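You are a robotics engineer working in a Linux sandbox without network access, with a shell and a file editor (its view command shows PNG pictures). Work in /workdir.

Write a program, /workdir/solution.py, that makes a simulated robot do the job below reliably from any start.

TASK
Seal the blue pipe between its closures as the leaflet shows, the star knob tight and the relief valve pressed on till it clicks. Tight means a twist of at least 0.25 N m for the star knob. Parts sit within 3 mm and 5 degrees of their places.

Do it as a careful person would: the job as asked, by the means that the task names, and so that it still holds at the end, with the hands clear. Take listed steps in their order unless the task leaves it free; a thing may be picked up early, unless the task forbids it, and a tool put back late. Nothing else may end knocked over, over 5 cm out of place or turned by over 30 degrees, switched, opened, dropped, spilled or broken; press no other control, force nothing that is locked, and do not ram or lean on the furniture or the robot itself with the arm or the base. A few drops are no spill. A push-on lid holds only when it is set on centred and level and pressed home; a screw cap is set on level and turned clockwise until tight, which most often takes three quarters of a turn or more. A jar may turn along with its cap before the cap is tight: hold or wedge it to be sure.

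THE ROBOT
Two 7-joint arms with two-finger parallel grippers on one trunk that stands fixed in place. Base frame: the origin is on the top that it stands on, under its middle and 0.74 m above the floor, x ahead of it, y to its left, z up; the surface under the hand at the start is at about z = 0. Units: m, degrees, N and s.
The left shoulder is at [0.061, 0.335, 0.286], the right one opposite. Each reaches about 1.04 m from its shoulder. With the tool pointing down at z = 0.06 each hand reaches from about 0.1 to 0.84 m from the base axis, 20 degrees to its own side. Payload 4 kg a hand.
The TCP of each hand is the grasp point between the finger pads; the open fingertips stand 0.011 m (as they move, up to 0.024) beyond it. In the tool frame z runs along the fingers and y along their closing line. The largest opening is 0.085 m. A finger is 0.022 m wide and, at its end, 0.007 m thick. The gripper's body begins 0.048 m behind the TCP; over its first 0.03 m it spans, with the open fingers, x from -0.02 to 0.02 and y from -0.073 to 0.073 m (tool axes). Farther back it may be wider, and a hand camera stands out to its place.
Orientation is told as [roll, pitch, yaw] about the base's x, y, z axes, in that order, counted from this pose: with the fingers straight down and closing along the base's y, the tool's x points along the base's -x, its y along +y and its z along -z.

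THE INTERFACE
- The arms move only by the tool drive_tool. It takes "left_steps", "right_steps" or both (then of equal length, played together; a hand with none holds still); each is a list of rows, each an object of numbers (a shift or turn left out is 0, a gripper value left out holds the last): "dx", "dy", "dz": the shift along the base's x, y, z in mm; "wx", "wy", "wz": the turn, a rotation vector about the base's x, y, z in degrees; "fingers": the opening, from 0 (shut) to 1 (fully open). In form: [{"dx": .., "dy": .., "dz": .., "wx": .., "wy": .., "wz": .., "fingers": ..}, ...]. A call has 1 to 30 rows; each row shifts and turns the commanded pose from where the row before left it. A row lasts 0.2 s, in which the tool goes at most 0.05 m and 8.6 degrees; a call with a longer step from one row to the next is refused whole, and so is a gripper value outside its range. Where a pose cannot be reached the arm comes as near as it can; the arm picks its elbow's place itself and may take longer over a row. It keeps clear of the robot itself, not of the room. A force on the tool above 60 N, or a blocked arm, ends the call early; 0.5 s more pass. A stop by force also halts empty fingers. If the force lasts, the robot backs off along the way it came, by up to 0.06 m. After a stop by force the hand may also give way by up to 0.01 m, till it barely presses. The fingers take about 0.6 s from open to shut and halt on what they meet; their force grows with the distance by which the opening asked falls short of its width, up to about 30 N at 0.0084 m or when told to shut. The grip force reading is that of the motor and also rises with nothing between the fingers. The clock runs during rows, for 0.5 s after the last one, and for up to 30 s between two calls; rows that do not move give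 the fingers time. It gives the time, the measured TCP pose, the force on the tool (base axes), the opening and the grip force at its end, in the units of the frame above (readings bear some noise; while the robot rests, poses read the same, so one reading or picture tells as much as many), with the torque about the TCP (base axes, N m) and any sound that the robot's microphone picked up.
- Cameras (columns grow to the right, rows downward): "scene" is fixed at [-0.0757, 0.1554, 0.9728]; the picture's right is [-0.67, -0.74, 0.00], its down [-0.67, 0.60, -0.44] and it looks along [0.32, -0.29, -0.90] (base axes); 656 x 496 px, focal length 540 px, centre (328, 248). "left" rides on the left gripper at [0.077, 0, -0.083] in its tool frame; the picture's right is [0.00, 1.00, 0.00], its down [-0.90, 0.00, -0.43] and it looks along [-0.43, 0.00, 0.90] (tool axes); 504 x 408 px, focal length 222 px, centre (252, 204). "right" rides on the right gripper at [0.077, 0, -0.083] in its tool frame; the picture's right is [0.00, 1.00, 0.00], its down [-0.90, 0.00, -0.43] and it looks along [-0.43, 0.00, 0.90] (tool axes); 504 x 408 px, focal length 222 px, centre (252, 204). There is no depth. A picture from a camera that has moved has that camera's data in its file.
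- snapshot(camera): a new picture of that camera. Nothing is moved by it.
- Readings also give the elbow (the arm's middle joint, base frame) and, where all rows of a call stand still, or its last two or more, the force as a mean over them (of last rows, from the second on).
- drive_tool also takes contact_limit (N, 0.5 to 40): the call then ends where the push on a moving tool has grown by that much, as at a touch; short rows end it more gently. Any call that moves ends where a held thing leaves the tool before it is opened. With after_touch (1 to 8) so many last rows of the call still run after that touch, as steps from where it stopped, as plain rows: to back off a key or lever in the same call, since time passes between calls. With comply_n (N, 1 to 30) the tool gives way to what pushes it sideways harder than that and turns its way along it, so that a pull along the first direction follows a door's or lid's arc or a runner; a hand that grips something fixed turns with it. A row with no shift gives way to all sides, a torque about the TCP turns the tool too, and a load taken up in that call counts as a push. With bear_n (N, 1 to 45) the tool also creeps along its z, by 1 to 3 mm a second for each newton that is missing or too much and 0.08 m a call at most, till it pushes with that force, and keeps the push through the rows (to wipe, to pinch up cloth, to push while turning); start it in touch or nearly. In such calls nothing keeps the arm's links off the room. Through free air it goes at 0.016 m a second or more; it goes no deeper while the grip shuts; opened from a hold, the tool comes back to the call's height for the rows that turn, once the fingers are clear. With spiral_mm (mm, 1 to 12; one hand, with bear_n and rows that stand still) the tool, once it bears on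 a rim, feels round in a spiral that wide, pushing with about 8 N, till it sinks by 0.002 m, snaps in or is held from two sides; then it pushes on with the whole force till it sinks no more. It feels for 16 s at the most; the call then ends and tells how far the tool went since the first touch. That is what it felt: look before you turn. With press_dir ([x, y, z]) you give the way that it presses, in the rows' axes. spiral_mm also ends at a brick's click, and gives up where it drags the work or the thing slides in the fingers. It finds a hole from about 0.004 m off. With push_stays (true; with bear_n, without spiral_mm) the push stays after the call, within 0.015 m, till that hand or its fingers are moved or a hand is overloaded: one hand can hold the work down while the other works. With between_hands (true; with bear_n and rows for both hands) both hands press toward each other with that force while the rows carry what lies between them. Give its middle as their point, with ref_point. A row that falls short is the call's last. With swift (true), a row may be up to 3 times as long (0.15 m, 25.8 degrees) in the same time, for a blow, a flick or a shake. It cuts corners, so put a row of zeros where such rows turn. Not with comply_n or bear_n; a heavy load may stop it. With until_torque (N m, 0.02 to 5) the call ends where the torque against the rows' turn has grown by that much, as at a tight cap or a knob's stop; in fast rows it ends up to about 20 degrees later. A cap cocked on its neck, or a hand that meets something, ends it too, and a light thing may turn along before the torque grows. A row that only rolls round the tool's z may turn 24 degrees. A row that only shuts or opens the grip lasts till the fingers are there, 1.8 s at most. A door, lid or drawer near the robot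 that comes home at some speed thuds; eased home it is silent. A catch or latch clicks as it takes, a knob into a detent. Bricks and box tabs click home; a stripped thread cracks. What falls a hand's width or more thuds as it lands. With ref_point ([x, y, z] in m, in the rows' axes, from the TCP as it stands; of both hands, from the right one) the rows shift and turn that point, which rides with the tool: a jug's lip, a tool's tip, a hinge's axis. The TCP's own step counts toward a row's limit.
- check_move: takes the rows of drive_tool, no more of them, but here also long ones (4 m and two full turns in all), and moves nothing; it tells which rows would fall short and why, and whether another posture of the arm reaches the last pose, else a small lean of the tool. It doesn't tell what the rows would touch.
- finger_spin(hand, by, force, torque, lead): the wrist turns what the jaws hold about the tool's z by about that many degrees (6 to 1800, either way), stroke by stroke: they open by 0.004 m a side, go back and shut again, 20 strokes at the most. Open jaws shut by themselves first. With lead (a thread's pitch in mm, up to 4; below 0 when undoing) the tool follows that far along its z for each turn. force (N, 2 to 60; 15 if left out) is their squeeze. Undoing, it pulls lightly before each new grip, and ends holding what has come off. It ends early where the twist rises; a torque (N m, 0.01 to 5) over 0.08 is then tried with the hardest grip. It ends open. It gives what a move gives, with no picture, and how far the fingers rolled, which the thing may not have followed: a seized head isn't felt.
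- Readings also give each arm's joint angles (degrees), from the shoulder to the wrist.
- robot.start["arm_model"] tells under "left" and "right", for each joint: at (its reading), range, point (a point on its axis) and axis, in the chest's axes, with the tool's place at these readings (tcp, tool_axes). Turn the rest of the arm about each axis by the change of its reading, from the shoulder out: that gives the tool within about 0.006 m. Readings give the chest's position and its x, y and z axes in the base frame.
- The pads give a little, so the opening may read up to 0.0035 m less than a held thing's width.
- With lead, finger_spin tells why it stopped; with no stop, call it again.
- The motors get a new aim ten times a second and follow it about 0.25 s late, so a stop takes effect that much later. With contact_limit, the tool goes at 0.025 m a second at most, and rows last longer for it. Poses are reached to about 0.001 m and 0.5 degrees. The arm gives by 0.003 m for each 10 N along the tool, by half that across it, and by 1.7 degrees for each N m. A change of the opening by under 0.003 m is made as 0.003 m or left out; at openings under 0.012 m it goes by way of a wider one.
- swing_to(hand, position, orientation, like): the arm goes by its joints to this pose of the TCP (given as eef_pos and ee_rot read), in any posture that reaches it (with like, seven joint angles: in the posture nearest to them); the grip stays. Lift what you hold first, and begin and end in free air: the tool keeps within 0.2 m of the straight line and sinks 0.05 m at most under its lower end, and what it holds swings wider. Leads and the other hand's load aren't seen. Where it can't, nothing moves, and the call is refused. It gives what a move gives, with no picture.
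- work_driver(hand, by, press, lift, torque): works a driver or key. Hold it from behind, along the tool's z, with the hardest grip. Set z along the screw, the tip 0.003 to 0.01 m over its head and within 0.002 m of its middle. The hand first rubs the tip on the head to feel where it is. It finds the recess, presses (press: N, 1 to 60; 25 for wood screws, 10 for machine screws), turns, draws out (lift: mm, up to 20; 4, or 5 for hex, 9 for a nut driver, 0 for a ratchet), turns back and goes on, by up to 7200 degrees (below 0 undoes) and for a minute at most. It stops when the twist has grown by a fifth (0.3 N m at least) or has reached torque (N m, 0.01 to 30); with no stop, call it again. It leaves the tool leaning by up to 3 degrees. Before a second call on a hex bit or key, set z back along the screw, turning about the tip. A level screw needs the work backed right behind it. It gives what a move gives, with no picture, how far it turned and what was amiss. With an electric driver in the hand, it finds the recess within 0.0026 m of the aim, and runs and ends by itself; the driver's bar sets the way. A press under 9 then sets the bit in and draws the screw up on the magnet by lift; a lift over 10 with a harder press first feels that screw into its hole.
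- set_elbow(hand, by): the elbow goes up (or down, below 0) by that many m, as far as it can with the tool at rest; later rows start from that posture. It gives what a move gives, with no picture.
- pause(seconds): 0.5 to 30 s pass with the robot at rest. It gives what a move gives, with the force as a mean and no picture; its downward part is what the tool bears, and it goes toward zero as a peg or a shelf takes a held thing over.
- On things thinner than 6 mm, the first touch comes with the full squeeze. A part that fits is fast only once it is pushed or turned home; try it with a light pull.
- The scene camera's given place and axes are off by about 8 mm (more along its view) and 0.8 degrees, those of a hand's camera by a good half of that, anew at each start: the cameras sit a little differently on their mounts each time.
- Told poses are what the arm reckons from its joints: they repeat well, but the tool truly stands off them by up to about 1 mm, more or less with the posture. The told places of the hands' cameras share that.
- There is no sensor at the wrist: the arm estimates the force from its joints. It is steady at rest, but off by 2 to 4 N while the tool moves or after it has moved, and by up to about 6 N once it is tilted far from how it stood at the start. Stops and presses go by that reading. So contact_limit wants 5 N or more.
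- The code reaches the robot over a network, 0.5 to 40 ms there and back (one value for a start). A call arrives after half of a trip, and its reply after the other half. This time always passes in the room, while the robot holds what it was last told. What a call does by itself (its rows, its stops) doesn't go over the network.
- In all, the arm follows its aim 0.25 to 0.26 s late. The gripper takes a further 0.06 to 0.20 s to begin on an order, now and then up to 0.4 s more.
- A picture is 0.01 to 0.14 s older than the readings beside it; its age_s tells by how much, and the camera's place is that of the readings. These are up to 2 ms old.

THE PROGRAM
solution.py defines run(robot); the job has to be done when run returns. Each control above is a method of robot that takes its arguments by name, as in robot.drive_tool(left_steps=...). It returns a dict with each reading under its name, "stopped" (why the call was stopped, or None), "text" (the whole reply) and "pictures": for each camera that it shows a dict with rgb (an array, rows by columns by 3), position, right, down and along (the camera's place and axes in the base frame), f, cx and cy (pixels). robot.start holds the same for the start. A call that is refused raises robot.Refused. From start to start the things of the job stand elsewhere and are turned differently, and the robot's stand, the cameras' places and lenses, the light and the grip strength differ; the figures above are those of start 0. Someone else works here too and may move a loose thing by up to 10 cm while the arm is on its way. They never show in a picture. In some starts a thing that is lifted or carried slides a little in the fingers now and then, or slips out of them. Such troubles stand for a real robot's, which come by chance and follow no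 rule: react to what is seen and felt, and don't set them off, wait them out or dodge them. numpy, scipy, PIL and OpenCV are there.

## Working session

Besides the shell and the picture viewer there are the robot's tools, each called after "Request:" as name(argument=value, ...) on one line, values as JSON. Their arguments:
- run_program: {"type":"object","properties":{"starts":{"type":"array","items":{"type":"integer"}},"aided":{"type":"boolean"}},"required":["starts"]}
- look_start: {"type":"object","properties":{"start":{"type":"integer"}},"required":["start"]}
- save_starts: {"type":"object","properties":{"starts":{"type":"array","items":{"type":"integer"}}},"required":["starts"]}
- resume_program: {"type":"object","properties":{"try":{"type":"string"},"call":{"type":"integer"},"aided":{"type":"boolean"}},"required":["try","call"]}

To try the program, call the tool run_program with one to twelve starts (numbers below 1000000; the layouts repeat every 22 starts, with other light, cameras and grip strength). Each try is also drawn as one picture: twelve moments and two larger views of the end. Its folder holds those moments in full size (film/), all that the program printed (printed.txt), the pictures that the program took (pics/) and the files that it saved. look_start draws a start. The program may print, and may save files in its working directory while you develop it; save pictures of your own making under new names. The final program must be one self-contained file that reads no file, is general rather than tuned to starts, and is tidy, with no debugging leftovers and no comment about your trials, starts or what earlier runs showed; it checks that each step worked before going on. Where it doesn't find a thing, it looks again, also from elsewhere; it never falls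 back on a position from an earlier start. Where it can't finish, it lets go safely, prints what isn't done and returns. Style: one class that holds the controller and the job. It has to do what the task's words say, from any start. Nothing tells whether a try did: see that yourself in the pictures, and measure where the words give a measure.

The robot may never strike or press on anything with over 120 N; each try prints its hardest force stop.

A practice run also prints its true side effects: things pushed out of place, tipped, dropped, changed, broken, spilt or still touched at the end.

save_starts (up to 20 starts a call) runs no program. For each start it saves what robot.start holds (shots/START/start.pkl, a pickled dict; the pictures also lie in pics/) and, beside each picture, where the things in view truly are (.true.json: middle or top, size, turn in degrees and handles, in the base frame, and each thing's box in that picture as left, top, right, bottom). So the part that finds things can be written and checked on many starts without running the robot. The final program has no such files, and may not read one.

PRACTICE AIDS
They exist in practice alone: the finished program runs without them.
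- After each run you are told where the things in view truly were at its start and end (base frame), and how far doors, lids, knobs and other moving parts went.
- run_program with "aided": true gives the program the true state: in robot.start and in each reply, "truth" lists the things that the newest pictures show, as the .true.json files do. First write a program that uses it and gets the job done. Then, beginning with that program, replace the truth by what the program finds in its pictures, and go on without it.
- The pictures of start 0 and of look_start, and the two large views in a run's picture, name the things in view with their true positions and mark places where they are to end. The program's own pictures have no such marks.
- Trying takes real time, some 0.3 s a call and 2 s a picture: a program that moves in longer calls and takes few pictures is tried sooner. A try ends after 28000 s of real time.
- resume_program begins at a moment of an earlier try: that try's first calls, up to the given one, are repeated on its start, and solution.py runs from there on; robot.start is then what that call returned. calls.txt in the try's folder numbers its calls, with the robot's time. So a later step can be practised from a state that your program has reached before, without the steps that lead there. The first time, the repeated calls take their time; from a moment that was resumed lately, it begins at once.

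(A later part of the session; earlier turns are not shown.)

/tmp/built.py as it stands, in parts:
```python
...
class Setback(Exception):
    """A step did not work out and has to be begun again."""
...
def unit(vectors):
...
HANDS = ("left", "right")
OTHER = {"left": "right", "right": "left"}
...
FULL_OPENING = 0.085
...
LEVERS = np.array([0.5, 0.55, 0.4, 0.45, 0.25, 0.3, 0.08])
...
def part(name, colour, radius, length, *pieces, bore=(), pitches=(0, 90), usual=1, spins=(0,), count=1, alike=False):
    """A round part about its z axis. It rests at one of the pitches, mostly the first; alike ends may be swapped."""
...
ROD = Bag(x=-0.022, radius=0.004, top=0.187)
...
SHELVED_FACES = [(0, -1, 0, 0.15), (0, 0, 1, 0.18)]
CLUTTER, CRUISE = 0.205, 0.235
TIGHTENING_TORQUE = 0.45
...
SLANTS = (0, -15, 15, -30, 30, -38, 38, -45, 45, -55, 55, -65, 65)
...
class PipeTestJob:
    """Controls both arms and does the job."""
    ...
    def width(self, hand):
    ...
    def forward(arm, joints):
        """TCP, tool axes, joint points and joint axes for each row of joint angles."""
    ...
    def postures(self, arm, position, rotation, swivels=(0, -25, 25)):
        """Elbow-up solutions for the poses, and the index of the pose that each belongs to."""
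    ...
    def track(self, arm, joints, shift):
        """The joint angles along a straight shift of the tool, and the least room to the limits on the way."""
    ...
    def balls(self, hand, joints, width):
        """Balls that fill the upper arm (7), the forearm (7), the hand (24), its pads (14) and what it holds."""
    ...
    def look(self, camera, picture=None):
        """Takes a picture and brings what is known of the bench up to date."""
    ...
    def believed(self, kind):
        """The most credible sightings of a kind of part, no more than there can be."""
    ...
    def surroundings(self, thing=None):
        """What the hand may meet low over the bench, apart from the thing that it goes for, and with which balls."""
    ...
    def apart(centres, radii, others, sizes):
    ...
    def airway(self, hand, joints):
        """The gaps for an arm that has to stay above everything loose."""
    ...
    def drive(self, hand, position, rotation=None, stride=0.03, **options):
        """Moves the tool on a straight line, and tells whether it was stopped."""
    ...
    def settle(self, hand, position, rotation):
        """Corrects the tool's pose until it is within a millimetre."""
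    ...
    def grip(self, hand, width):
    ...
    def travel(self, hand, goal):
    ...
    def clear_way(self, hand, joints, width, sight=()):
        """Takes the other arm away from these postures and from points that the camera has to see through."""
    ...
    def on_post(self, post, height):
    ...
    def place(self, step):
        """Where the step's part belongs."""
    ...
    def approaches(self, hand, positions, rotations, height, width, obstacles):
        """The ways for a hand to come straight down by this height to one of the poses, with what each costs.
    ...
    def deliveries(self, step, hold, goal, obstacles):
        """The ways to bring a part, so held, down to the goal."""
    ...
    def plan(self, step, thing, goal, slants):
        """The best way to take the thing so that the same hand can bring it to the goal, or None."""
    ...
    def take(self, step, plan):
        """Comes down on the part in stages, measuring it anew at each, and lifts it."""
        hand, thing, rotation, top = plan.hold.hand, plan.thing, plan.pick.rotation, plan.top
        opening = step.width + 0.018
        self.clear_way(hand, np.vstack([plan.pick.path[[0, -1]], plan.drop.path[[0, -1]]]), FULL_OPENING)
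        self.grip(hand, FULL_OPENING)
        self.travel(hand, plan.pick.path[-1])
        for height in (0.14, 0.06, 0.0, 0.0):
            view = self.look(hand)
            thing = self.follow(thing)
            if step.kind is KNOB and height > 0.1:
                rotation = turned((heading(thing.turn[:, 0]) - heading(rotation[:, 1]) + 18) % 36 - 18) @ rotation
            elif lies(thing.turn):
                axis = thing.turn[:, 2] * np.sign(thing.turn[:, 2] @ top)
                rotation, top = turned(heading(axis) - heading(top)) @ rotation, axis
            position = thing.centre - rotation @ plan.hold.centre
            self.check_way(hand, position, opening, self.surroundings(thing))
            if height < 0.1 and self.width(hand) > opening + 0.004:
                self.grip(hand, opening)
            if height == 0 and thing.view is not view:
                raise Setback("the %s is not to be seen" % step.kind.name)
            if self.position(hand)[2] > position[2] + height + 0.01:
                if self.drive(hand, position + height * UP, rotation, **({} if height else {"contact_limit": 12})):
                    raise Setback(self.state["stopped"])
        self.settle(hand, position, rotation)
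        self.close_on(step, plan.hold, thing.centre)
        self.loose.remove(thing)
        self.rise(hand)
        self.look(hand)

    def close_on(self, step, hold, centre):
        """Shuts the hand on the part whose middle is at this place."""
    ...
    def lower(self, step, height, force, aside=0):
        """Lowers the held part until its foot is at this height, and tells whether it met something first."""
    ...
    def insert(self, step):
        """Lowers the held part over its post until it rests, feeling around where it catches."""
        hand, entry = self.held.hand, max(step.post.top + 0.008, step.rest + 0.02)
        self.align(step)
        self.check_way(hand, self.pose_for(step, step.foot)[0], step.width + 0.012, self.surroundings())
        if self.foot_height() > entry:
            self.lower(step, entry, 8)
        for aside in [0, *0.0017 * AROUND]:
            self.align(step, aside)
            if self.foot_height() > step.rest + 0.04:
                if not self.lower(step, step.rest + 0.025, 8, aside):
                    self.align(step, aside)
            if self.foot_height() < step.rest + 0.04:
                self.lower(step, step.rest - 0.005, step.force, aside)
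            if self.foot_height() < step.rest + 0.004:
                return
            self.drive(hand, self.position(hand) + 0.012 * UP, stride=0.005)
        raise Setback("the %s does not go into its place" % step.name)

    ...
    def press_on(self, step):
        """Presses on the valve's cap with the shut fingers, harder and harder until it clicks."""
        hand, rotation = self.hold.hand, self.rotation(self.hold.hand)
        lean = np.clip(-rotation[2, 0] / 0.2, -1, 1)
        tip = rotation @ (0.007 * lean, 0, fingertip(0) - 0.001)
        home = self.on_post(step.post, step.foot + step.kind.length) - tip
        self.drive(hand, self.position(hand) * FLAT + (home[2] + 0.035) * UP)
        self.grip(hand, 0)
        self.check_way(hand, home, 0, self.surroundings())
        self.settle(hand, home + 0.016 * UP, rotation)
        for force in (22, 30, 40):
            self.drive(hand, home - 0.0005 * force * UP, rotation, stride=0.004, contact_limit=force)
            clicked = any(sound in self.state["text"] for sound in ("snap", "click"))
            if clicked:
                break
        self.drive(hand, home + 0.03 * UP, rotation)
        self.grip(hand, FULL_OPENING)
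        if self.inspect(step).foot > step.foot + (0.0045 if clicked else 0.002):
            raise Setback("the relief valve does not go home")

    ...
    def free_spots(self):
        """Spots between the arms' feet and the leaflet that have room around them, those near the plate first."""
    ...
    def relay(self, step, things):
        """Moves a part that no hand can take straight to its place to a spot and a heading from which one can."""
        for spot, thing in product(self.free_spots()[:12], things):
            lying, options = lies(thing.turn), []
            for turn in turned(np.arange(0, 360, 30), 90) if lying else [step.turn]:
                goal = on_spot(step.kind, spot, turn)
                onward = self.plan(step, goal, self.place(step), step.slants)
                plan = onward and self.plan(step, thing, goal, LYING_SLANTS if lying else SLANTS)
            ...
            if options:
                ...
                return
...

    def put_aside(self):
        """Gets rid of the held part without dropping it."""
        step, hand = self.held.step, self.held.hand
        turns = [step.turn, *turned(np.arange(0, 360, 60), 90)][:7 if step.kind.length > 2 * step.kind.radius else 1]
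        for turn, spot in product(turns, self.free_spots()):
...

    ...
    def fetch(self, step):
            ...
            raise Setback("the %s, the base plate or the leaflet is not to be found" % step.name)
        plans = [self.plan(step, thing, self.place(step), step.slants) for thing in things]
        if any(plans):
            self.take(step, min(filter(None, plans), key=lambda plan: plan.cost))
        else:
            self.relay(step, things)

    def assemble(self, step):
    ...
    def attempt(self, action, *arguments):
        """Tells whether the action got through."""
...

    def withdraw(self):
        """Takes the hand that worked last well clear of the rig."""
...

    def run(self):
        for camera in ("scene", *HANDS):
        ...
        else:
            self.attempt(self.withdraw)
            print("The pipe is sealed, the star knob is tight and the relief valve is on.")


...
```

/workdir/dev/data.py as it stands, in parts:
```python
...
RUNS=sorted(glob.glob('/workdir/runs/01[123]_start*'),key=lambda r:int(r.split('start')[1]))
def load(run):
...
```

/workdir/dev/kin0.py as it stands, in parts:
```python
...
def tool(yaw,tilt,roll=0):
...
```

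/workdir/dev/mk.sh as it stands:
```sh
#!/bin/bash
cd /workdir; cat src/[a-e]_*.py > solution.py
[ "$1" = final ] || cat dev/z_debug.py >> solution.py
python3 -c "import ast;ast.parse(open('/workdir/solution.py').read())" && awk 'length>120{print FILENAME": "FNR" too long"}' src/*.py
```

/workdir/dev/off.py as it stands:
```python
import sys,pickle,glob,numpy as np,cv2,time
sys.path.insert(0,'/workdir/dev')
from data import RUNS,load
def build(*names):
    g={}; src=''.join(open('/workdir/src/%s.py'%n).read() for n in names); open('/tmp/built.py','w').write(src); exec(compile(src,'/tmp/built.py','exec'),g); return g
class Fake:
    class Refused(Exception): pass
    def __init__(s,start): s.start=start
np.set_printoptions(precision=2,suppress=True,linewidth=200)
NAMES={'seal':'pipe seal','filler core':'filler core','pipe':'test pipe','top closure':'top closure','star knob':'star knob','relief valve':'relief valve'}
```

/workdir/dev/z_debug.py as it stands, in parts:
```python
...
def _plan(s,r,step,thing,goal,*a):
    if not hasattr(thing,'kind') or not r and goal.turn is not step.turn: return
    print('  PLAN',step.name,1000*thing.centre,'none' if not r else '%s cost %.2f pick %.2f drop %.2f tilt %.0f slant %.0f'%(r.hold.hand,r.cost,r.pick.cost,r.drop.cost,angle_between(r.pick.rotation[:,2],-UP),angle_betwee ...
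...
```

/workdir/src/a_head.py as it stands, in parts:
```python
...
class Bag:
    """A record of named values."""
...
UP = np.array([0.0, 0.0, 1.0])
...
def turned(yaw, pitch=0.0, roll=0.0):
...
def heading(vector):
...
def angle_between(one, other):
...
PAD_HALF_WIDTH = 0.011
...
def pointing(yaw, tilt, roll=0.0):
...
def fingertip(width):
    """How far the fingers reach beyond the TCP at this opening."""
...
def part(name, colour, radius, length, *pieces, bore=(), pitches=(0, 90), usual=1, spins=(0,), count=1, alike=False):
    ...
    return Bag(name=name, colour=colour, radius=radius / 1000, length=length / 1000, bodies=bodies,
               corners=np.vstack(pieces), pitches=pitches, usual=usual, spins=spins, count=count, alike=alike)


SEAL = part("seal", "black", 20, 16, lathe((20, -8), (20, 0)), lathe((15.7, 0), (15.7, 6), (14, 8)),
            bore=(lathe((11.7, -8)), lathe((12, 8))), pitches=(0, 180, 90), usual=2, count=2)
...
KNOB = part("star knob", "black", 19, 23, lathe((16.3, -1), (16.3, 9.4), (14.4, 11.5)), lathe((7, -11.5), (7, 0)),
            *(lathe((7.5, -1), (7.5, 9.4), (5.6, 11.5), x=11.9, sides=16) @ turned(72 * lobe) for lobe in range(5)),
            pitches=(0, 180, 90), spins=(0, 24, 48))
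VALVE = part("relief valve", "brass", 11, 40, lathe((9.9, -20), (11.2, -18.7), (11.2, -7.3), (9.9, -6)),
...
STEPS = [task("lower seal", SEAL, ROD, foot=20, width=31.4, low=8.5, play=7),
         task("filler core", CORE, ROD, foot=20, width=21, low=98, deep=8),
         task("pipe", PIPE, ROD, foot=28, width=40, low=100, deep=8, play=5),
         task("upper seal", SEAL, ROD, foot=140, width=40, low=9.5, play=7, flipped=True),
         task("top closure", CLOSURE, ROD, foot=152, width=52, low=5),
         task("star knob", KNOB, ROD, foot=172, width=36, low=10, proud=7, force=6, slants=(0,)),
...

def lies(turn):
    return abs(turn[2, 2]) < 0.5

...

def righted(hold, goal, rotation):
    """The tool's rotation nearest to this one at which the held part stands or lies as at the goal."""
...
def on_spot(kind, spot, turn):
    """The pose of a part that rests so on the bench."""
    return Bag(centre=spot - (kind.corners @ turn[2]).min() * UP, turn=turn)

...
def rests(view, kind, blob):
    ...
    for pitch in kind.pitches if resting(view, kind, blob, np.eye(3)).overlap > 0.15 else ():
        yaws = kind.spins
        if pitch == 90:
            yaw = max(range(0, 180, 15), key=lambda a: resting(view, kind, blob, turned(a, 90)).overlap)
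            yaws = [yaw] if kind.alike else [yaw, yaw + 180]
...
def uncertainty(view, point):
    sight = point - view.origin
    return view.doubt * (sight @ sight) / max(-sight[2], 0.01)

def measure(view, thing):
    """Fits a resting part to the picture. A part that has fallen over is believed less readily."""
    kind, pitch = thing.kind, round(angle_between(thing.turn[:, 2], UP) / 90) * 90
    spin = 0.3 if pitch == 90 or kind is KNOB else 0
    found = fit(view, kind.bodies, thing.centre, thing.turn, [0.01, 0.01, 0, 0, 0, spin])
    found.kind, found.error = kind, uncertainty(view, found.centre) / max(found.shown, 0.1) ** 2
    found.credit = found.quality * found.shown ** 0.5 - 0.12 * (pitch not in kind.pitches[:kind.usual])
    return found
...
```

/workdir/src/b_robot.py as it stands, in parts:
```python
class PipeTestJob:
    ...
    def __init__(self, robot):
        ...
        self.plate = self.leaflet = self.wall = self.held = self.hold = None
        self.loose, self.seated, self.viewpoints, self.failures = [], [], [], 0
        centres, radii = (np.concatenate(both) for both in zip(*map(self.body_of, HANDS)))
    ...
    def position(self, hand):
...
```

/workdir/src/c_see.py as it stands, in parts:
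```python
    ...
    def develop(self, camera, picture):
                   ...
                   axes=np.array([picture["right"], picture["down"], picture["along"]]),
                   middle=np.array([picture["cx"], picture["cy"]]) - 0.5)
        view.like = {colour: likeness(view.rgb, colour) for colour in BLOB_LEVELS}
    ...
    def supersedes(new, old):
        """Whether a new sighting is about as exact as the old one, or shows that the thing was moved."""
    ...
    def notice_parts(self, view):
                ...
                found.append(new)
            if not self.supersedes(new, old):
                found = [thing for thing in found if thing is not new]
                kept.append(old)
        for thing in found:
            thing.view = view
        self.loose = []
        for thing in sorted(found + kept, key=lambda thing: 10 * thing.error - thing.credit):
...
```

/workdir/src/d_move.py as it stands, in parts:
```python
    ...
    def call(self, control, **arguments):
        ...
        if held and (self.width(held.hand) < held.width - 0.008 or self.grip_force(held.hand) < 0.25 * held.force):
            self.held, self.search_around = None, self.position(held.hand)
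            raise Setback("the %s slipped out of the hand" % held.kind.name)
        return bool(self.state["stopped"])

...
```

```bash
cd /workdir; cp -r src /tmp/src_021; python3 - <<'E'
import re
def sub(f,a,b):
    s=open('src/'+f).read(); assert s.count(a)==1,(f,a,s.count(a)); open('src/'+f,'w').write(s.replace(a,b))
A='a_head.py'
sub(A,'x=11.9, sides=16) @ turned(72 * lobe) for lobe in range(5)),\n            pitches=(0, 180, 90), spins=(0, 24, 48))','x=-11.9, sides=16) @ turned(72 * lobe) for lobe in range(5)),\n            pitches=(0, 46, 90, 180), spins=(0, 24, 48))')
s=open('src/'+A).read()
i,j=s.index('def lies(turn):'),s.index('def righted(')
s=s[:i]+'''def inverted(step):
    """The step as it would be for its part upside down."""
    if step.kind is SEAL:
        return next(other for other in STEPS if other.kind is SEAL and other is not step)
    return Bag(**{**vars(step), "turn": turned(0, 180), "low": 0.003 if step.kind is KNOB else step.low})


def lies(turn):
    return abs(turn[2, 2]) < 0.9


def hold_for(step, slant, lying=False):
    """The part's pose in the tool frame at which the tool has this slant once the part is upright.

    A slender part that is lying is taken so that the fingers clear the bench.
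    """
    kind, tip, upright = step.kind, fingertip(step.width), pointing(0, slant)
    if lying and kind.slender:
        sine, cosine = np.abs(upright[2, [2, 0]])
        anchor = np.array([0, 0, tip - min((kind.radius - 0.002 - PAD_HALF_WIDTH * sine) / cosine, 0.008)])
        height = kind.length - 0.014
    else:
        anchor = np.array([0 if step.deep else -0.008 * np.clip(slant / 20, -1, 1), 0, tip - step.deep])
        lowest = min(upright[2] @ (x, 0, tip) for x in (-PAD_HALF_WIDTH, PAD_HALF_WIDTH))
        height = step.low + upright[2] @ anchor - lowest
    return Bag(centre=anchor + (kind.length / 2 - height) * upright[2], turn=upright.T @ step.turn)


def stances(thing, top, slant):
    """The tool's rotations for taking a thing whose top points this way with such a slant.

    An upright star knob is taken with one lobe on one pad and two on the other.
    """
    if not lies(thing.turn):
        return pointing(heading(thing.turn[:, 0]) + np.arange(90, 450, 36 if thing.kind is KNOB else 15), slant)
    tilts = slant + np.array([1, -1]) * angle_between(top, UP)
    return pointing(heading(top) + np.array([0, 180]), tilts)[np.abs(tilts) < 58]


'''+s[j:]
open('src/'+A,'w').write(s)
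sub(A,'spins=spins, count=count, alike=alike)','spins=spins, count=count, alike=alike,\n               slender=length > 2 * radius)')
sub(A,'''    return Bag(centre=spot - (kind.corners @ turn[2]).min() * UP, turn=turn)''','''    return Bag(kind=kind, centre=spot - (kind.corners @ turn[2]).min() * UP, turn=turn)''')
sub(A,'''        yaws = kind.spins
        if pitch == 90:
''','''        yaws = kind.spins if pitch % 90 == 0 else range(0, 360, 30)
        if pitch == 90:
''')
sub(A,'''    sight = point - view.origin
    return view.doubt * (sight @ sight) / max(-sight[2], 0.01)''','''    """How far off a point on the bench may be that is placed by this picture."""
    sight = point - view.origin
    return view.doubt * (sight @ sight) / max(-sight[2] - 0.03, 0.005)''')
sub(A,'''    """Fits a resting part to the picture. A part that has fallen over is believed less readily."""
    kind, pitch = thing.kind, round(angle_between(thing.turn[:, 2], UP) / 90) * 90
    spin = 0.3 if pitch == 90 or kind is KNOB else 0
''','''    """Fits a resting part to the picture. An unusual rest is believed less readily, unless the part has fallen."""
    kind, pitch = thing.kind, round(angle_between(thing.turn[:, 2], UP))
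    spin = 0.3 if lies(thing.turn) or kind is KNOB else 0
''')
sub(A,'''    found.credit = found.quality * found.shown ** 0.5 - 0.12 * (pitch not in kind.pitches[:kind.usual])''','''    unusual = pitch not in kind.pitches[:kind.usual] and kind not in view.fallen
    found.credit = found.quality * found.shown ** 0.5 - 0.12 * unusual''')
sub(A,'''self.loose, self.seated, self.viewpoints, self.failures = [], [], [], 0''','''self.loose, self.seated, self.fallen, self.viewpoints, self.failures = [], [], [], [], 0''')
B='b_robot.py'
sub(B,'''middle=np.array([picture["cx"], picture["cy"]]) - 0.5)''','''middle=np.array([picture["cx"], picture["cy"]]) - 0.5, fallen=self.fallen)''')
sub(B,'''            if not self.supersedes(new, old):
                found = [thing for thing in found if thing is not new]
                kept.append(old)
        for thing in found:
            thing.view = view
''','''            if not self.supersedes(new, old):
                found = [old if thing is new else thing for thing in found]
        for thing in found:
            thing.view = view
''')
C='c_see.py'
sub(C,'''            self.held, self.search_around = None, self.position(held.hand)
''','''            self.held, self.search_around = None, self.position(held.hand)
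            self.fallen.append(held.kind)
''')
E
grep -n "def \|^    # " src/d_move.py src/e_job.py | head -60
```

```text
src/d_move.py:2:    # Clearance
src/d_move.py:4:    def fixtures(self):
src/d_move.py:12:    def surroundings(self, thing=None):
src/d_move.py:30:    def gaps(self, hand, joints, width, obstacles, both_arms=True):
src/d_move.py:46:    def body_of(self, hand):
src/d_move.py:51:    def apart(centres, radii, others, sizes):
src/d_move.py:55:    def airway(self, hand, joints):
src/d_move.py:60:    # Moving
src/d_move.py:62:    def call(self, control, **arguments):
src/d_move.py:71:    def drive(self, hand, position, rotation=None, stride=0.03, **options):
src/d_move.py:80:    def settle(self, hand, position, rotation):
src/d_move.py:91:    def grip(self, hand, width):
src/d_move.py:94:    def check_way(self, hand, position, width, obstacles):
src/d_move.py:100:    def rise(self, hand):
src/d_move.py:107:    def route(self, hand, goal):
src/d_move.py:117:        def free_share(one, other):
src/d_move.py:125:        def grow(tree, target):
src/d_move.py:156:    def swing(self, hand, start, goal):
src/d_move.py:173:    def travel(self, hand, goal):
src/d_move.py:179:    def make_way(self, hand, centres, radii):
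src/d_move.py:181:        def gap(joints):
src/d_move.py:196:    def clear_way(self, hand, joints, width, sight=()):
src/d_move.py:202:    # Searching
src/d_move.py:204:    def look_at(self, target, distance):
src/d_move.py:229:    def survey(self, kinds):
src/e_job.py:2:    # Planning grips
src/e_job.py:4:    def on_post(self, post, height):
src/e_job.py:7:    def place(self, step):
src/e_job.py:11:    def approaches(self, hand, positions, rotations, height, width, obstacles):
src/e_job.py:27:    def deliveries(self, step, hold, goal, obstacles):
src/e_job.py:36:    def plan(self, step, thing, goal, slants):
src/e_job.py:54:    # Taking a part
src/e_job.py:56:    def take(self, step, plan):
src/e_job.py:86:    def close_on(self, step, hold, centre):
src/e_job.py:98:    def follow(self, thing):
src/e_job.py:106:    def notice_held(self, view):
src/e_job.py:131:    # Putting a part in its place
src/e_job.py:133:    def carry(self, step, goal):
src/e_job.py:146:    def pose_for(self, step, height, aside=0):
src/e_job.py:152:    def foot_height(self):
src/e_job.py:156:    def guided(self, step):
src/e_job.py:160:    def align(self, step, aside=0):
src/e_job.py:170:    def lower(self, step, height, force, aside=0):
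src/e_job.py:178:    def insert(self, step):
src/e_job.py:197:    def release(self, step):
src/e_job.py:201:    def inspect(self, step, play=0.0):
src/e_job.py:217:    def reach_for(self, step):
src/e_job.py:230:    def take_back(self, step):
src/e_job.py:236:    def seat(self, step):
src/e_job.py:254:    def tighten(self, step):
src/e_job.py:272:    def press_on(self, step):
src/e_job.py:292:    # Putting a part aside
src/e_job.py:294:    def free_spots(self):
src/e_job.py:308:    def put_down(self, step, goal):
src/e_job.py:323:    def relay(self, step, things):
src/e_job.py:339:    def put_aside(self):
src/e_job.py:352:    # The job
src/e_job.py:354:    def fetch(self, step):
src/e_job.py:366:    def assemble(self, step):
src/e_job.py:385:    def recover(self, giving_up=False):Traceback (most recent call last):
  File "<stdin>", line 69, in <module>
  File "<stdin>", line 3, in sub
AssertionError: ('a_head.py', 'self.loose, self.seated, self.viewpoints, self.failures = [], [], [], 0', 0)
```

```bash
cd /workdir; cat > dev/ed.py <<'E'
import glob
def sub(a,b):
    fs=[f for f in glob.glob('/workdir/src/*.py') if a in open(f).read()]
    assert len(fs)==1,(a,fs)
    s=open(fs[0]).read(); assert s.count(a)==1,(a,s.count(a)); open(fs[0],'w').write(s.replace(a,b))
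def between(a,b,new):
    fs=[f for f in glob.glob('/workdir/src/*.py') if a in open(f).read()]
    assert len(fs)==1,(a,fs)
    s=open(fs[0]).read(); i=s.index(a); j=s.index(b,i); open(fs[0],'w').write(s[:i]+new+s[j:])
E
cd dev; python3 - <<'E'
from ed import *
sub('''self.loose, self.seated, self.viewpoints, self.failures = [], [], [], 0''','''self.loose, self.seated, self.fallen, self.viewpoints, self.failures = [], [], [], [], 0''')
sub('''middle=np.array([picture["cx"], picture["cy"]]) - 0.5)''','''middle=np.array([picture["cx"], picture["cy"]]) - 0.5, fallen=self.fallen)''')
sub('''            if not self.supersedes(new, old):
                found = [thing for thing in found if thing is not new]
                kept.append(old)
        for thing in found:
            thing.view = view
''','''            if not self.supersedes(new, old):
                found = [old if thing is new else thing for thing in found]
        for thing in found:
            thing.view = view
''')
sub('''            self.held, self.search_around = None, self.position(held.hand)
''','''            self.held, self.search_around = None, self.position(held.hand)
            self.fallen.append(held.kind)
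''')
between('    def plan(self, step, thing, goal, slants):','    # Taking a part','''    def plan(self, step, thing, goal, slants):
        """The best way to take the thing so that the same hand can bring it to the goal (if any), or None.

        A camera that looks right along the part cannot tell its height, so such holds cost more.
        """
        top, best = thing.turn @ step.turn[2], None
        sides = [1] if not step.kind.alike else [-1, 1] if lies(thing.turn) else [np.sign(top[2])]
        at_thing, at_goal = self.surroundings(thing), self.surroundings()
        for hand, slant, side in product(HANDS, slants, sides):
            rotations = stances(thing, side * top, slant)
            if not len(rotations):
                continue
            hold = hold_for(step, hand, slant, lies(thing.turn))
            off_axis = np.linalg.norm(np.cross(self.mounts[hand].origin - hold.centre, hold.turn[:, 2]))
            picks = self.approaches(hand, thing.centre - rotations @ hold.centre, rotations, CRUISE,
                                    step.width + 0.018, at_thing)
            for pick, drop in product(picks, self.deliveries(step, hold, goal, at_goal) if picks and goal else picks):
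                way = np.abs(pick.path[-1] - self.joints(hand)) + np.abs(pick.path[-1] - drop.path[-1])
                tilt = max(angle_between(end.rotation[:, 2], -UP) for end in (pick, drop))
                cost = pick.cost + drop.cost + tilt / 45 + 0.2 * way @ LEVERS + 2 * np.exp(-(off_axis / 0.02) ** 2)
                if not best or cost < best.cost:
                    best = Bag(cost=cost, thing=thing, top=side * top, hold=hold, pick=pick, drop=drop)
        return best

''')
sub('def hold_for(step, slant, lying=False):','def hold_for(step, hand, slant, lying=False):')
sub('''    return Bag(centre=anchor + (kind.length / 2 - height) * upright[2], turn=upright.T @ step.turn)''','''    return Bag(hand=hand, centre=anchor + (kind.length / 2 - height) * upright[2], turn=upright.T @ step.turn)''')
sub('''            if step.kind is KNOB and height > 0.1:
                rotation = turned((heading(thing.turn[:, 0]) - heading(rotation[:, 1]) + 18) % 36 - 18) @ rotation
            elif lies(thing.turn):
                axis = thing.turn[:, 2] * np.sign(thing.turn[:, 2] @ top)
                rotation, top = turned(heading(axis) - heading(top)) @ rotation, axis
''','''            if lies(thing.turn):
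                axis = thing.turn[:, 2] * np.sign(thing.turn[:, 2] @ top)
                rotation, top = turned(heading(axis) - heading(top)) @ rotation, axis
            elif step.kind is KNOB and height > 0.1:
                rotation = turned((heading(thing.turn[:, 0]) - heading(rotation[:, 1]) + 18) % 36 - 18) @ rotation
''')
sub('self.lower(step, step.rest - 0.005, step.force, aside)','self.lower(step, step.rest - 0.012, step.force, aside)')
sub('''        self.settle(hand, home + 0.016 * UP, rotation)
        for force in (22, 30, 40):
            self.drive(hand, home - 0.0005 * force * UP, rotation, stride=0.004, contact_limit=force)
''','''        for force in (22, 30, 40):
            self.settle(hand, home + 0.016 * UP, rotation)
            self.drive(hand, home - 0.001 * force * UP, rotation, stride=0.004, contact_limit=force)
''')
sub('''        self.drive(hand, home + 0.03 * UP, rotation)
''','''        self.settle(hand, home + 0.03 * UP, rotation)
''')
sub('''            lying, options = lies(thing.turn), []
''','''            lying, options = lies(thing.turn) and step.kind.slender, []
''')
sub('''[:7 if step.kind.length > 2 * step.kind.radius else 1]''','''[:7 if step.kind.slender else 1]''')
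sub('''    # The job
''','''    # Turning a part over

    def meeting(self, offset, facing):
        """Postures over a free spot for the hand with the part, and for the other hand a little way off.

        The offset and the facing tell the first hand's pose in the other one's tool frame once both have the part.
        """
        giver, taker, count = self.held.hand, OTHER[self.held.hand], 900
        yaws, tilts, spins, heights = self.random.uniform((0, 65, 0, 0.3), (360, 115, 360, 0.45), (count, 4)).T
        spots = self.random.choice(self.free_spots(), count) + heights[:, None] * UP
        rotations = pointing(yaws, tilts) @ turned(spins)
        taking, index = self.postures(self.arms[taker], spots, rotations, swivels=(0,))
        spots, rotations = spots[index], rotations[index]
        paths, room = self.track(self.arms[taker], taking, -STANDOFF * rotations[:, :, 2])
        giving, index = self.postures(self.arms[giver], spots + rotations @ offset, rotations @ facing, swivels=(0,))
        taking, room = paths[index, -1], room[index]
        costs = (np.abs(giving - self.joints(giver)) + np.abs(taking - self.joints(taker))) @ LEVERS - 2 * room
        for i in np.argsort(costs):
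            gaps = np.hstack([self.airway(giver, giving[[i]])[:, :-1], self.airway(taker, taking[[i]])[:, :-1]])
            (centres, radii), (others, sizes) = (self.balls(hand, joints[[i]], self.width(hand))
                                                 for hand, joints in ((giver, giving), (taker, taking)))
            if room[i] > 0.1 and min(gaps.min(), self.apart(centres, radii, others[0], sizes).min()) > 0.025:
                return giving[i], taking[i]
        raise Setback("the hands have no room to meet")

    def hand_over(self, step):
        """Passes the held part to the other hand, which takes it from the opposite side and crosswise."""
        held, giver, taker = self.held, self.held.hand, OTHER[self.held.hand]
        hold, top = hold_for(step, taker, 0), held.turn @ step.turn[2]
        across = unit(np.cross(top, (0, 1, 0)))
        facing = np.array([np.cross(top, across), across, -top])
        offset = hold.centre + 0.001 * UP - facing @ held.centre
        self.grip(taker, step.width + 0.018)
        giving, taking = self.meeting(offset, facing)
        self.clear_way(giver, giving[None], FULL_OPENING)
        self.travel(giver, giving)
        self.travel(taker, taking)
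        rotation = self.rotation(giver) @ facing.T
        position = self.position(giver) - rotation @ offset
        try:
            self.settle(taker, position - 0.03 * rotation[:, 2], rotation)
            if self.drive(taker, position, rotation, stride=0.005, contact_limit=8):
                raise Setback(self.state["stopped"])
            self.settle(taker, position, rotation)
            self.close_on(step, hold, position + rotation @ (offset + facing @ held.centre))
            self.grip(giver, held.step.width + 0.018)
        finally:
            self.drive(taker, position - STANDOFF * rotation[:, 2], rotation, stride=0.01)

    def turn_over(self, step, things):
        """Takes a part that rests upside down and stands it on the bench the right way up."""
        plans = [self.plan(inverted(step), thing, None, SLANTS) for thing in things]
        if not any(plans):
            raise Setback("no hand can take the %s" % step.name)
        self.take(inverted(step), min(filter(None, plans), key=lambda plan: plan.cost))
        self.hand_over(step)
        self.put_aside()

    # The job
''')
sub('''        plans = [self.plan(step, thing, self.place(step), step.slants) for thing in things]
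        if any(plans):
            self.take(step, min(filter(None, plans), key=lambda plan: plan.cost))
        else:
            self.relay(step, things)
''','''        handy = [thing for thing in things if step.kind.alike or thing.turn[2] @ step.turn[2] > -0.5]
        plans = [self.plan(step, thing, self.place(step), step.slants) for thing in handy]
        if any(plans):
            self.take(step, min(filter(None, plans), key=lambda plan: plan.cost))
        elif handy:
            self.relay(step, handy)
        else:
            self.turn_over(step, things)
''')
between('    def withdraw(self):','    def run(self):','')
sub('''            self.attempt(self.withdraw)
''','''            self.attempt(self.make_way, self.hold.hand, self.on_post(ROD, ROD.top)[None], 0.05)
''')
sub('CLUTTER, CRUISE = 0.205, 0.235','CLUTTER, CRUISE, STANDOFF = 0.205, 0.235, 0.08')
E
sed -i "s/if not hasattr(thing,'kind') or not r and goal.turn is not step.turn: return/if not hasattr(thing,'error') or not r and goal and goal.turn is not step.turn: return/" z_debug.py
./mk.sh
cat > p1.py <<'E'
from off import *
globals().update(build('a_head','b_robot','c_see','d_move','e_job'))
for run in RUNS[int(sys.argv[1])::2]:
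    L=load(run); job=PipeTestJob(Fake(L['start']))
    for e in L['log']:
        job.state=e['state']; job.look(e['cam'],e['pic'])
    out=[]; t=time.time()
    # meeting feasibility
    for st in (0,4):
      for hand in HANDS:
        step=STEPS[st]; inv=inverted(step); h=hold_for(inv,hand,15*st/4); job.held=Bag(kind=step.kind,step=inv,**vars(h))
        hold, top = hold_for(step, OTHER[hand], 0), h.turn @ step.turn[2]
        across = unit(np.cross(top, (0, 1, 0))); facing = np.array([np.cross(top, across), across, -top]); assert np.linalg.det(facing)>0
        offset = hold.centre + 0.001 * UP - facing @ h.centre
        try: a,b=job.meeting(offset,facing); out.append('ok')
        except Setback: out.append('NOMEET')
    job.held=None
    out=[' '.join(out)+' %.1fs'%(time.time()-t)]
    for step in STEPS:
        plans=[job.plan(step,x,job.place(step),step.slants) for x in job.believed(step.kind) if step.kind.alike or x.turn[2]@step.turn[2]>-.5] if job.plate else []
        r=min(filter(None,plans),key=lambda p:p.cost,default=None)
        out.append('NONE%d'%len(plans) if not r else '%s %.1f %d/%d'%(r.hold.hand[0],r.cost,round(angle_between(r.pick.rotation[:,2],-UP))*np.sign(r.pick.rotation[2,0]),round(angle_between(r.drop.rotation[:,2],-UP))*np.sign(r.drop.rotation[2,0])))
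        if r: job.loose=[x for x in job.loose if x is not r.thing]
        job.seated.append(step)
    print(L['n'],' | '.join(out),'%.1fs'%(time.time()-t),flush=True)
E
(python3 p1.py 0 & python3 p1.py 1; wait)
```

```text
0 ok ok ok ok 0.2s | l 2.3 -38/-38 | r 1.2 15/15 | r 1.2 -15/-15 | l 1.0 0/0 | l 2.2 -30/-30 | l 0.5 0/0 | l 1.9 45/-45 17.0s
1 ok ok ok ok 0.2s | r 2.0 -38/-38 | r 1.5 -30/-30 | r 1.6 -30/-30 | l 0.9 0/0 | l 0.9 0/0 | r 0.6 0/0 | l 2.5 35/-55 15.8s
2 ok ok ok ok 0.4s | l 4.2 -45/-45 | r 1.1 0/0 | r 1.0 15/15 | l 1.3 -15/-15 | l 1.2 -15/-15 | l 0.6 0/0 | l 1.7 -30/-30 16.2s
3 NOMEET NOMEET ok ok 1.1s | l 2.1 -38/-38 | r 1.4 -15/-15 | l 1.4 -30/-30 | r 1.2 -15/-15 | r 1.0 -15/-15 | r 0.9 0/0 | r 2.7 -35/55 14.0s
4 NOMEET ok ok ok 0.4s | r 2.8 -38/-38 | r 1.2 15/15 | r 1.1 15/15 | l 0.9 0/0 | r 2.0 -38/-38 | l 1.0 0/0 | NONE1 15.4s
5 ok ok ok NOMEET 0.5s | r 3.0 -38/-38 | r 1.0 15/15 | l 2.1 -30/-30 | l 1.5 -15/-15 | l 1.4 -15/-15 | l 0.6 0/0 | NONE1 13.6s
7 ok ok ok ok 0.2s | l 3.3 -38/-38 | l 1.3 15/15 | l 0.9 0/0 | l 2.1 -30/-30 | r 2.1 -38/-38 | l 0.8 0/0 | r 2.4 45/-45 13.8s
8 ok ok ok NOMEET 0.8s | l 1.8 -38/-38 | l 1.2 -15/-15 | r 1.7 -30/-30 | l 1.2 -15/-15 | l 1.8 -30/-30 | l 0.6 0/0 | l 1.6 -15/-15 18.1s
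9 ok ok ok ok 0.2s | l 2.1 -38/-38 | r 1.2 15/15 | l 2.0 -30/-30 | l 0.7 0/0 | l 1.4 -30/-30 | l 0.6 0/0 | r 4.2 25/-65 15.0s
10 NOMEET ok ok ok 0.6s | l 2.4 -38/-38 | l 1.2 15/15 | l 1.1 -15/-15 | r 1.3 -15/-15 | r 1.1 -15/-15 | r 0.9 0/0 | l 1.2 -30/-30 16.8s
11 NOMEET NOMEET NOMEET ok 1.2s | l 3.6 -38/-38 | l 1.6 -15/-15 | r 1.8 0/0 | l 1.9 -38/-38 | r 2.2 -38/-38 | NONE1 | r 4.4 35/-55 14.1s
12 NOMEET ok ok ok 0.6s | r 3.2 -38/-38 | r 1.3 15/15 | r 1.2 15/15 | l 1.1 0/0 | l 2.1 -30/-30 | l 0.5 0/0 | r 1.5 -15/-15 17.9s
13 ok ok ok ok 0.2s | l 2.7 -45/-45 | l 1.7 -15/-15 | l 1.7 -15/-15 | r 1.2 -15/-15 | r 1.9 -30/-30 | r 1.1 0/0 | r 2.7 -25/65 10.4s
14 ok ok ok ok 0.3s | r 4.2 -38/-38 | r 1.2 15/15 | l 2.2 -30/-30 | l 1.5 -15/-15 | l 2.0 -30/-30 | l 0.8 0/0 | r 3.7 52/-38 13.8s
15 ok ok ok ok 0.3s | l 2.3 -38/-38 | r 1.7 -38/-38 | l 1.6 -15/-15 | r 1.3 -15/-15 | r 1.5 -15/-15 | NONE1 | r 1.3 -30/-30 12.4s
17 ok ok ok ok 0.3s | l 2.7 -45/-45 | r 1.7 -30/-30 | l 2.0 -30/-30 | r 1.2 15/15 | l 1.7 -15/-15 | NONE1 | l 4.5 -25/65 12.3s
16 NOMEET NOMEET NOMEET NOMEET 2.2s | r 1.8 -38/-38 | l 1.7 -15/-15 | r 1.9 -30/-30 | r 0.9 0/0 | r 0.9 0/0 | NONE0 | l 1.7 45/-45 18.7s
19 ok ok ok ok 0.1s | l 3.0 -45/-45 | l 1.4 -15/-15 | l 1.3 -15/-15 | r 2.3 -30/-30 | r 0.9 0/0 | r 0.7 0/0 | NONE1 10.2s
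18 NOMEET ok ok ok 0.6s | r 2.0 -38/-38 | l 1.3 -30/-30 | r 1.2 -15/-15 | r 0.9 0/0 | r 0.7 0/0 | r 0.5 0/0 | r 1.1 -15/-15 15.3s
21 NOMEET NOMEET ok NOMEET 1.8s | r 3.0 -38/-38 | r 1.3 -15/-15 | r 0.8 0/0 | l 1.3 -15/-15 | l 1.4 -15/-15 | l 0.7 0/0 | r 3.0 -35/55 15.9s
20 ok ok NOMEET ok 0.6s | l 2.2 -38/-38 | l 1.4 -15/-15 | l 1.7 -15/-15 | l 2.3 -15/-15 | r 2.3 -38/-38 | NONE1 | r 2.5 -35/55 14.3s
28 ok ok ok ok 0.2s | r 2.4 -38/-38 | r 1.4 15/15 | l 1.6 -15/-15 | l 1.0 0/0 | l 0.9 0/0 | l 0.6 0/0 | r 3.2 -25/65 16.6s
```

```bash
cd /workdir/dev; cat > m2.py <<'E'
from off import *
g=build('a_head','b_robot','c_see','d_move','e_job'); globals().update(g)
import copy
jobs=[]
for run in RUNS[int(sys.argv[1])::2]:
    L=load(run); job=PipeTestJob(Fake(L['start']))
    for e in L['log']:
        job.state=e['state']; job.look(e['cam'],e['pic'])
    self=job; step=STEPS[0]; inv=inverted(step); out=[]
    for giver in HANDS:
        taker=OTHER[giver]
        h=hold_for(inv,giver,0); job.held=Bag(kind=step.kind,step=inv,**vars(h))
        hold, top = hold_for(step, taker, 0), h.turn @ step.turn[2]
        across = unit(np.cross(top, (0, 1, 0))); facing = np.array([np.cross(top, across), across, -top])
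        offset = hold.centre + 0.001 * UP - facing @ h.centre
        count=12000; t=time.time()
        yaws, tilts, spins, heights = self.random.uniform((0, 50, 0, 0.28), (360, 130, 360, 0.68), (count, 4)).T
        spots = self.random.choice(self.free_spots(), count) + heights[:, None] * UP
        rotations = pointing(yaws, tilts) @ turned(spins)
        taking, index = self.postures(self.arms[taker], spots, rotations, swivels=(0,))
        spots, rotations = spots[index], rotations[index]
        paths, room = self.track(self.arms[taker], taking, -STANDOFF * rotations[:, :, 2])
        giving, index = self.postures(self.arms[giver], spots + rotations @ offset, rotations @ facing, swivels=(0,))
        taking, room,spots = paths[index, -1], room[index],spots[index]
        ok=(room>.1)&(self.airway(giver,giving)[:,:-1].min(1)>.025)&(self.airway(taker,taking)[:,:-1].min(1)>.025)
        ap=np.array([self.apart(*self.balls(giver,giving[[i]],.033),self.balls(taker,taking[[i]],.05)[0][0],self.balls(taker,taking[[i]],.05)[1]).min() for i in np.flatnonzero(ok)[:300]])
        out.append('%s %d %d %s apart>.025 %.2f %.1fs'%(giver,len(ok),ok.sum(),np.histogram(spots[ok,2],[.28,.38,.48,.58,.68])[0],(ap>.025).mean(),time.time()-t))
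    print(L['n'],len(self.free_spots()),' | '.join(out),[t.kind.name[-4:] for t in job.loose] if len(job.loose)!=8 else '',flush=True)
E
(python3 m2.py 0 & python3 m2.py 1; wait)
```

```text
0 9 left 1580 208 [ 30  40  34 104] apart>.025 1.00 0.7s | right 1374 384 [ 26  92 118 148] apart>.025 1.00 0.7s 
1 10 left 1651 248 [ 14 110  58  66] apart>.025 1.00 0.7s | right 1902 178 [30 44 38 66] apart>.025 1.00 0.7s 
2 4 left 1035 10 [6 4 0 0] apart>.025 1.00 0.4s | right 1293 24 [ 0  4  8 12] apart>.025 1.00 0.6s 
3 9 left 1405 22 [ 2  4  0 16] apart>.025 1.00 0.6s | right 1369 12 [4 4 0 4] apart>.025 1.00 0.9s 
4 9 left 1526 244 [  4  42  92 106] apart>.025 1.00 0.7s | right 1195 155 [ 4 41 34 76] apart>.025 1.00 0.6s 
5 6 left 1245 21 [ 3 10  8  0] apart>.025 1.00 0.5s | right 1080 0 [0 0 0 0] apart>.025 nan 0.5s 
7 10 left 1435 264 [  6  20 120 118] apart>.025 1.00 0.8s | right 1224 252 [ 14  70  46 122] apart>.025 1.00 0.6s 
8 5 left 1310 124 [ 6 18 24 76] apart>.025 1.00 0.6s | right 1478 180 [ 0 28 88 64] apart>.025 1.00 1.1s 
9 9 left 1420 211 [17 44 70 80] apart>.025 1.00 0.7s | right 1339 154 [16 30 48 60] apart>.025 1.00 0.5s 
10 13 left 1424 8 [6 2 0 0] apart>.025 1.00 0.6s | right 1077 0 [0 0 0 0] apart>.025 nan 0.5s ['pipe', 'seal', 'seal', 'knob', 'alve', 'sure', 'core', 'peg', 'core', 'pipe']
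11 7 left 1165 44 [ 0 18 16 10] apart>.025 1.00 0.5s | right 1074 112 [ 0  0 34 78] apart>.025 1.00 0.5s 
12 8 left 1394 124 [ 0 16 58 50] apart>.025 1.00 0.6s | right 1249 24 [ 2 12 10  0] apart>.025 1.00 0.5s 
13 12 left 1369 194 [ 4 16 86 88] apart>.025 1.00 0.6s | right 1606 270 [ 26  58  58 128] apart>.025 1.00 0.7s 
14 3 left 899 0 [0 0 0 0] apart>.025 nan 0.5s | right 1196 12 [4 8 0 0] apart>.025 1.00 0.4s ['seal', 'knob', 'pipe', 'sure', 'seal', 'alve', 'peg', 'core', 'pipe']
15 13 left 1551 430 [ 12  68 156 194] apart>.025 1.00 0.9s | right 1512 308 [ 14  46 108 140] apart>.025 1.00 0.8s 
17 9 left 1010 116 [ 7  9 26 74] apart>.025 1.00 0.6s | right 1429 124 [18  0 36 70] apart>.025 1.00 0.6s ['pipe', 'knob', 'seal', 'seal', 'alve', 'core', 'sure', 'peg', 'knob', 'pipe']
16 6 left 1784 6 [0 2 0 4] apart>.025 1.00 0.7s | right 1554 6 [0 0 0 6] apart>.025 1.00 0.5s 
19 15 left 1197 116 [10 36 30 40] apart>.025 1.00 0.5s | right 1511 164 [26 40 38 60] apart>.025 1.00 0.7s 
21 6 left 1234 0 [0 0 0 0] apart>.025 nan 0.5s | right 1208 0 [0 0 0 0] apart>.025 nan 0.5s 
18 15 left 1900 8 [0 8 0 0] apart>.025 1.00 0.6s | right 1558 16 [ 0 14  0  2] apart>.025 1.00 0.6s ['pipe', 'seal', 'seal', 'knob', 'core', 'sure', 'peg', 'alve', 'seal']
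20 8 left 1358 88 [ 8 34 34 12] apart>.025 1.00 0.6s | right 1300 92 [ 4 16 20 52] apart>.025 1.00 0.5s ['pipe', 'seal', 'sure', 'knob', 'seal', 'core', 'peg', 'alve', 'core']
28 8 left 1573 126 [ 0 40 32 54] apart>.025 1.00 0.6s | right 1603 94 [12 26 22 34] apart>.025 1.00 0.6s /workdir/dev/m2.py:27: RuntimeWarning: Mean of empty slice.
  out.append('%s %d %d %s apart>.025 %.2f %.1fs'%(giver,len(ok),ok.sum(),np.histogram(spots[ok,2],[.28,.38,.48,.58,.68])[0],(ap>.025).mean(),time.time()-t))
numpy/_core/_methods.py:144: RuntimeWarning: invalid value encountered in scalar divide
  ret = ret.dtype.type(ret / rcount)
/workdir/dev/m2.py:27: RuntimeWarning: Mean of empty slice.
  out.append('%s %d %d %s apart>.025 %.2f %.1fs'%(giver,len(ok),ok.sum(),np.histogram(spots[ok,2],[.28,.38,.48,.58,.68])[0],(ap>.025).mean(),time.time()-t))
numpy/_core/_methods.py:144: RuntimeWarning: invalid value encountered in scalar divide
  ret = ret.dtype.type(ret / rcount)
```

```bash
cd /workdir/dev; cat > m2.py <<'E'
from off import *
g=build('a_head','b_robot','c_see','d_move','e_job'); globals().update(g)
import copy,os
for run in RUNS[int(sys.argv[1])::2]:
    L=load(run); job=PipeTestJob(Fake(L['start']))
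    for e in L['log']:
        job.state=e['state']; job.look(e['cam'],e['pic'])
    self=job; step=STEPS[0]; inv=inverted(step); out=[]
    for giver in HANDS:
      taker=OTHER[giver]; res=[]
      for s1,s2 in((0,0),(0,-45),(0,38),(-45,-45),(30,-45)):
        h=hold_for(inv,giver,s1); job.held=Bag(kind=step.kind,step=inv,**vars(h))
        hold = hold_for(step, taker, s2)
        facing=hold.turn@turned(90)@h.turn.T
        offset = hold.centre + 0.001 * UP - facing @ h.centre
        count=8000; t=time.time()
        heights = self.random.uniform(0.28,0.5,count)
        spots = self.random.choice(self.free_spots(), count) + heights[:, None] * UP
        rotations = Rotation.random(count,self.random).as_matrix()
        taking, index = self.postures(self.arms[taker], spots, rotations)
        spots, rotations = spots[index], rotations[index]
        giving, index = self.postures(self.arms[giver], spots + rotations @ offset, rotations @ facing)
        taking,spots,rotations=taking[index],spots[index],rotations[index]
        ok=(self.airway(giver,giving)[:,:-1].min(1)>.025)&(self.airway(taker,taking)[:,:-1].min(1)>.025)
        res.append(len(np.unique(spots[ok,2])))
      out.append('%s %s %.1fs'%(giver,res,time.time()-t))
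    print(L['n'],len(self.free_spots()),' | '.join(out),flush=True)
E
(python3 m2.py 0 & python3 m2.py 1; wait) 2>&1 | sort -n
```

```text
0 10 left [116, 164, 134, 167, 162] 2.2s | right [162, 252, 238, 209, 123] 2.0s
1 10 left [193, 272, 217, 276, 256] 2.6s | right [116, 192, 203, 228, 166] 2.6s
2 7 left [88, 184, 117, 174, 159] 1.8s | right [80, 103, 93, 167, 115] 2.1s
3 9 left [37, 52, 81, 77, 66] 2.1s | right [66, 55, 108, 91, 53] 2.2s
4 11 left [169, 219, 221, 267, 256] 2.2s | right [216, 259, 248, 288, 209] 2.4s
5 6 left [87, 149, 93, 116, 138] 1.8s | right [123, 114, 109, 153, 158] 1.8s
7 11 left [120, 159, 180, 197, 243] 2.3s | right [128, 211, 186, 285, 194] 2.0s
8 7 left [154, 197, 179, 227, 169] 2.3s | right [149, 213, 166, 240, 212] 2.2s
9 9 left [83, 267, 169, 194, 238] 2.0s | right [152, 205, 229, 271, 238] 2.7s
10 12 left [36, 87, 87, 106, 77] 2.2s | right [47, 108, 125, 163, 123] 2.0s
11 6 left [68, 154, 137, 182, 154] 2.4s | right [84, 131, 120, 208, 147] 2.1s
12 6 left [83, 107, 93, 134, 139] 1.9s | right [76, 106, 109, 158, 172] 1.7s
13 13 left [164, 229, 168, 221, 245] 2.2s | right [144, 193, 230, 272, 205] 2.0s
14 4 left [131, 105, 148, 136, 125] 2.3s | right [152, 205, 148, 249, 145] 2.2s
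15 15 left [175, 242, 180, 269, 297] 2.3s | right [152, 230, 241, 319, 263] 2.2s
16 6 left [12, 53, 38, 50, 61] 2.2s | right [21, 48, 39, 45, 47] 1.8s
17 9 left [151, 205, 147, 224, 245] 2.2s | right [116, 166, 167, 200, 177] 2.1s
18 16 left [88, 107, 116, 118, 111] 2.3s | right [80, 103, 128, 187, 150] 2.1s
19 17 left [145, 241, 208, 251, 224] 1.8s | right [182, 195, 219, 255, 205] 2.0s
20 9 left [100, 186, 126, 205, 238] 2.7s | right [164, 185, 177, 237, 190] 2.1s
21 5 left [68, 76, 65, 81, 66] 2.3s | right [55, 88, 69, 111, 51] 2.0s
28 6 left [86, 181, 105, 144, 138] 2.8s | right [77, 113, 154, 238, 140] 2.2s
```

```bash
cd /workdir/dev; python3 - <<'E'
from ed import *
between('''        giver, taker, count = self.held.hand''','''        self.grip(taker, step.width + 0.018)''','''        giver, taker, count = self.held.hand, OTHER[self.held.hand], 12000
        spots = self.random.choice(self.free_spots(), count) + self.random.uniform(0.28, 0.5, (count, 1)) * UP
        rotations = Rotation.random(count, self.random).as_matrix()
        giving, index = self.postures(self.arms[giver], spots + rotations @ offset, rotations @ facing)
        free = self.airway(giver, giving)[:, :-1].min(1) > 0.025
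        taking, pair = self.postures(self.arms[taker], spots[index[free]], rotations[index[free]])
        giving, index = giving[free][pair], index[free][pair]
        paths, room = self.track(self.arms[taker], taking, -STANDOFF * rotations[index, :, 2])
        taking = paths[:, -1]
        free = np.flatnonzero((self.airway(taker, taking)[:, :-1].min(1) > 0.025) & (room > 0.1))
        costs = (np.abs(giving - self.joints(giver)) + np.abs(taking - self.joints(taker))) @ LEVERS
        for i in free[np.argsort((costs + 5 * spots[index, 2] - 2 * room)[free])]:
            centres, radii = self.balls(giver, giving[[i]], self.width(giver))
            if self.apart(*self.balls(taker, taking[[i]], self.width(taker)), centres[0], radii).min() > 0.025:
                return giving[i], taking[i]
        raise Setback("the hands have no room to meet")

    def hand_over(self, step):
        """Passes the held part to the other hand, which takes it from the opposite side and crosswise."""
        held, giver, taker = self.held, self.held.hand, OTHER[self.held.hand]
        hold = hold_for(step, taker, 0)
        facing = hold.turn @ turned(-heading(held.turn[1])) @ held.turn.T
        offset = hold.centre + 0.001 * UP - facing @ held.centre
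''')
E
python3 - <<'E'
s=open('/workdir/dev/p1.py').read()
i,j=s.index("        hold, top = hold_for"),s.index("        offset =")
s=s[:i]+"        hold=hold_for(step,OTHER[hand],0); facing = hold.turn @ turned(-heading(h.turn[1])) @ h.turn.T\n"+s[j:]
s=s.replace("out.append('ok')","tcp,tool=job.forward(job.arms[hand],a[None])[:2]; out.append('z%.2f t%.0f'%(tcp[0,2],angle_between(tool[0,:,2],-UP)))").replace("    for step in STEPS:\n","    for step in STEPS[:7*(len(sys.argv)>2)]:\n")
open('/workdir/dev/p1.py','w').write(s)
E
(python3 p1.py 0 & python3 p1.py 1; wait) 2>&1 | sort -n
```

```text
0 z0.44 t116 z0.40 t109 z0.47 t106 z0.46 t115 9.7s 9.7s
1 z0.43 t97 z0.36 t91 z0.36 t103 z0.34 t86 9.8s 9.8s
2 z0.47 t123 z0.44 t87 z0.45 t112 z0.40 t74 8.7s 8.7s
3 z0.33 t94 z0.47 t110 z0.47 t59 z0.41 t110 7.6s 7.6s
4 z0.45 t112 z0.38 t107 z0.46 t115 z0.41 t111 9.2s 9.2s
5 z0.43 t117 z0.38 t85 z0.33 t93 z0.35 t66 7.0s 7.0s
7 z0.38 t101 z0.48 t79 z0.32 t80 z0.36 t104 9.1s 9.1s
8 z0.44 t119 z0.33 t87 z0.45 t120 z0.42 t72 8.3s 8.3s
9 z0.36 t100 z0.43 t118 z0.31 t85 z0.47 t113 10.8s 10.8s
10 z0.44 t116 z0.47 t122 z0.36 t81 z0.43 t95 7.2s 7.2s
11 z0.37 t104 z0.40 t77 z0.44 t66 z0.44 t106 7.0s 7.0s
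12 z0.42 t105 z0.46 t124 z0.45 t107 z0.38 t108 8.4s 8.4s
13 z0.44 t97 z0.31 t91 z0.34 t70 z0.36 t74 8.2s 8.2s
14 z0.47 t125 z0.49 t86 z0.34 t71 z0.46 t118 8.1s 8.1s
15 z0.41 t104 z0.33 t90 z0.47 t124 z0.38 t106 9.7s 9.7s
16 z0.46 t116 z0.50 t78 z0.45 t96 z0.50 t76 7.4s 7.4s
17 z0.35 t85 z0.33 t93 z0.36 t81 z0.36 t91 8.0s 8.0s
18 z0.34 t92 z0.47 t122 z0.35 t96 z0.45 t121 7.8s 7.8s
19 z0.36 t101 z0.35 t94 z0.36 t67 z0.32 t89 8.1s 8.1s
20 z0.40 t110 z0.39 t83 z0.45 t119 z0.45 t69 7.7s 7.7s
21 z0.34 t89 z0.34 t92 z0.33 t81 z0.40 t74 6.7s 6.7s
28 z0.36 t98 z0.46 t123 z0.45 t63 z0.45 t117 7.7s 7.7s
```

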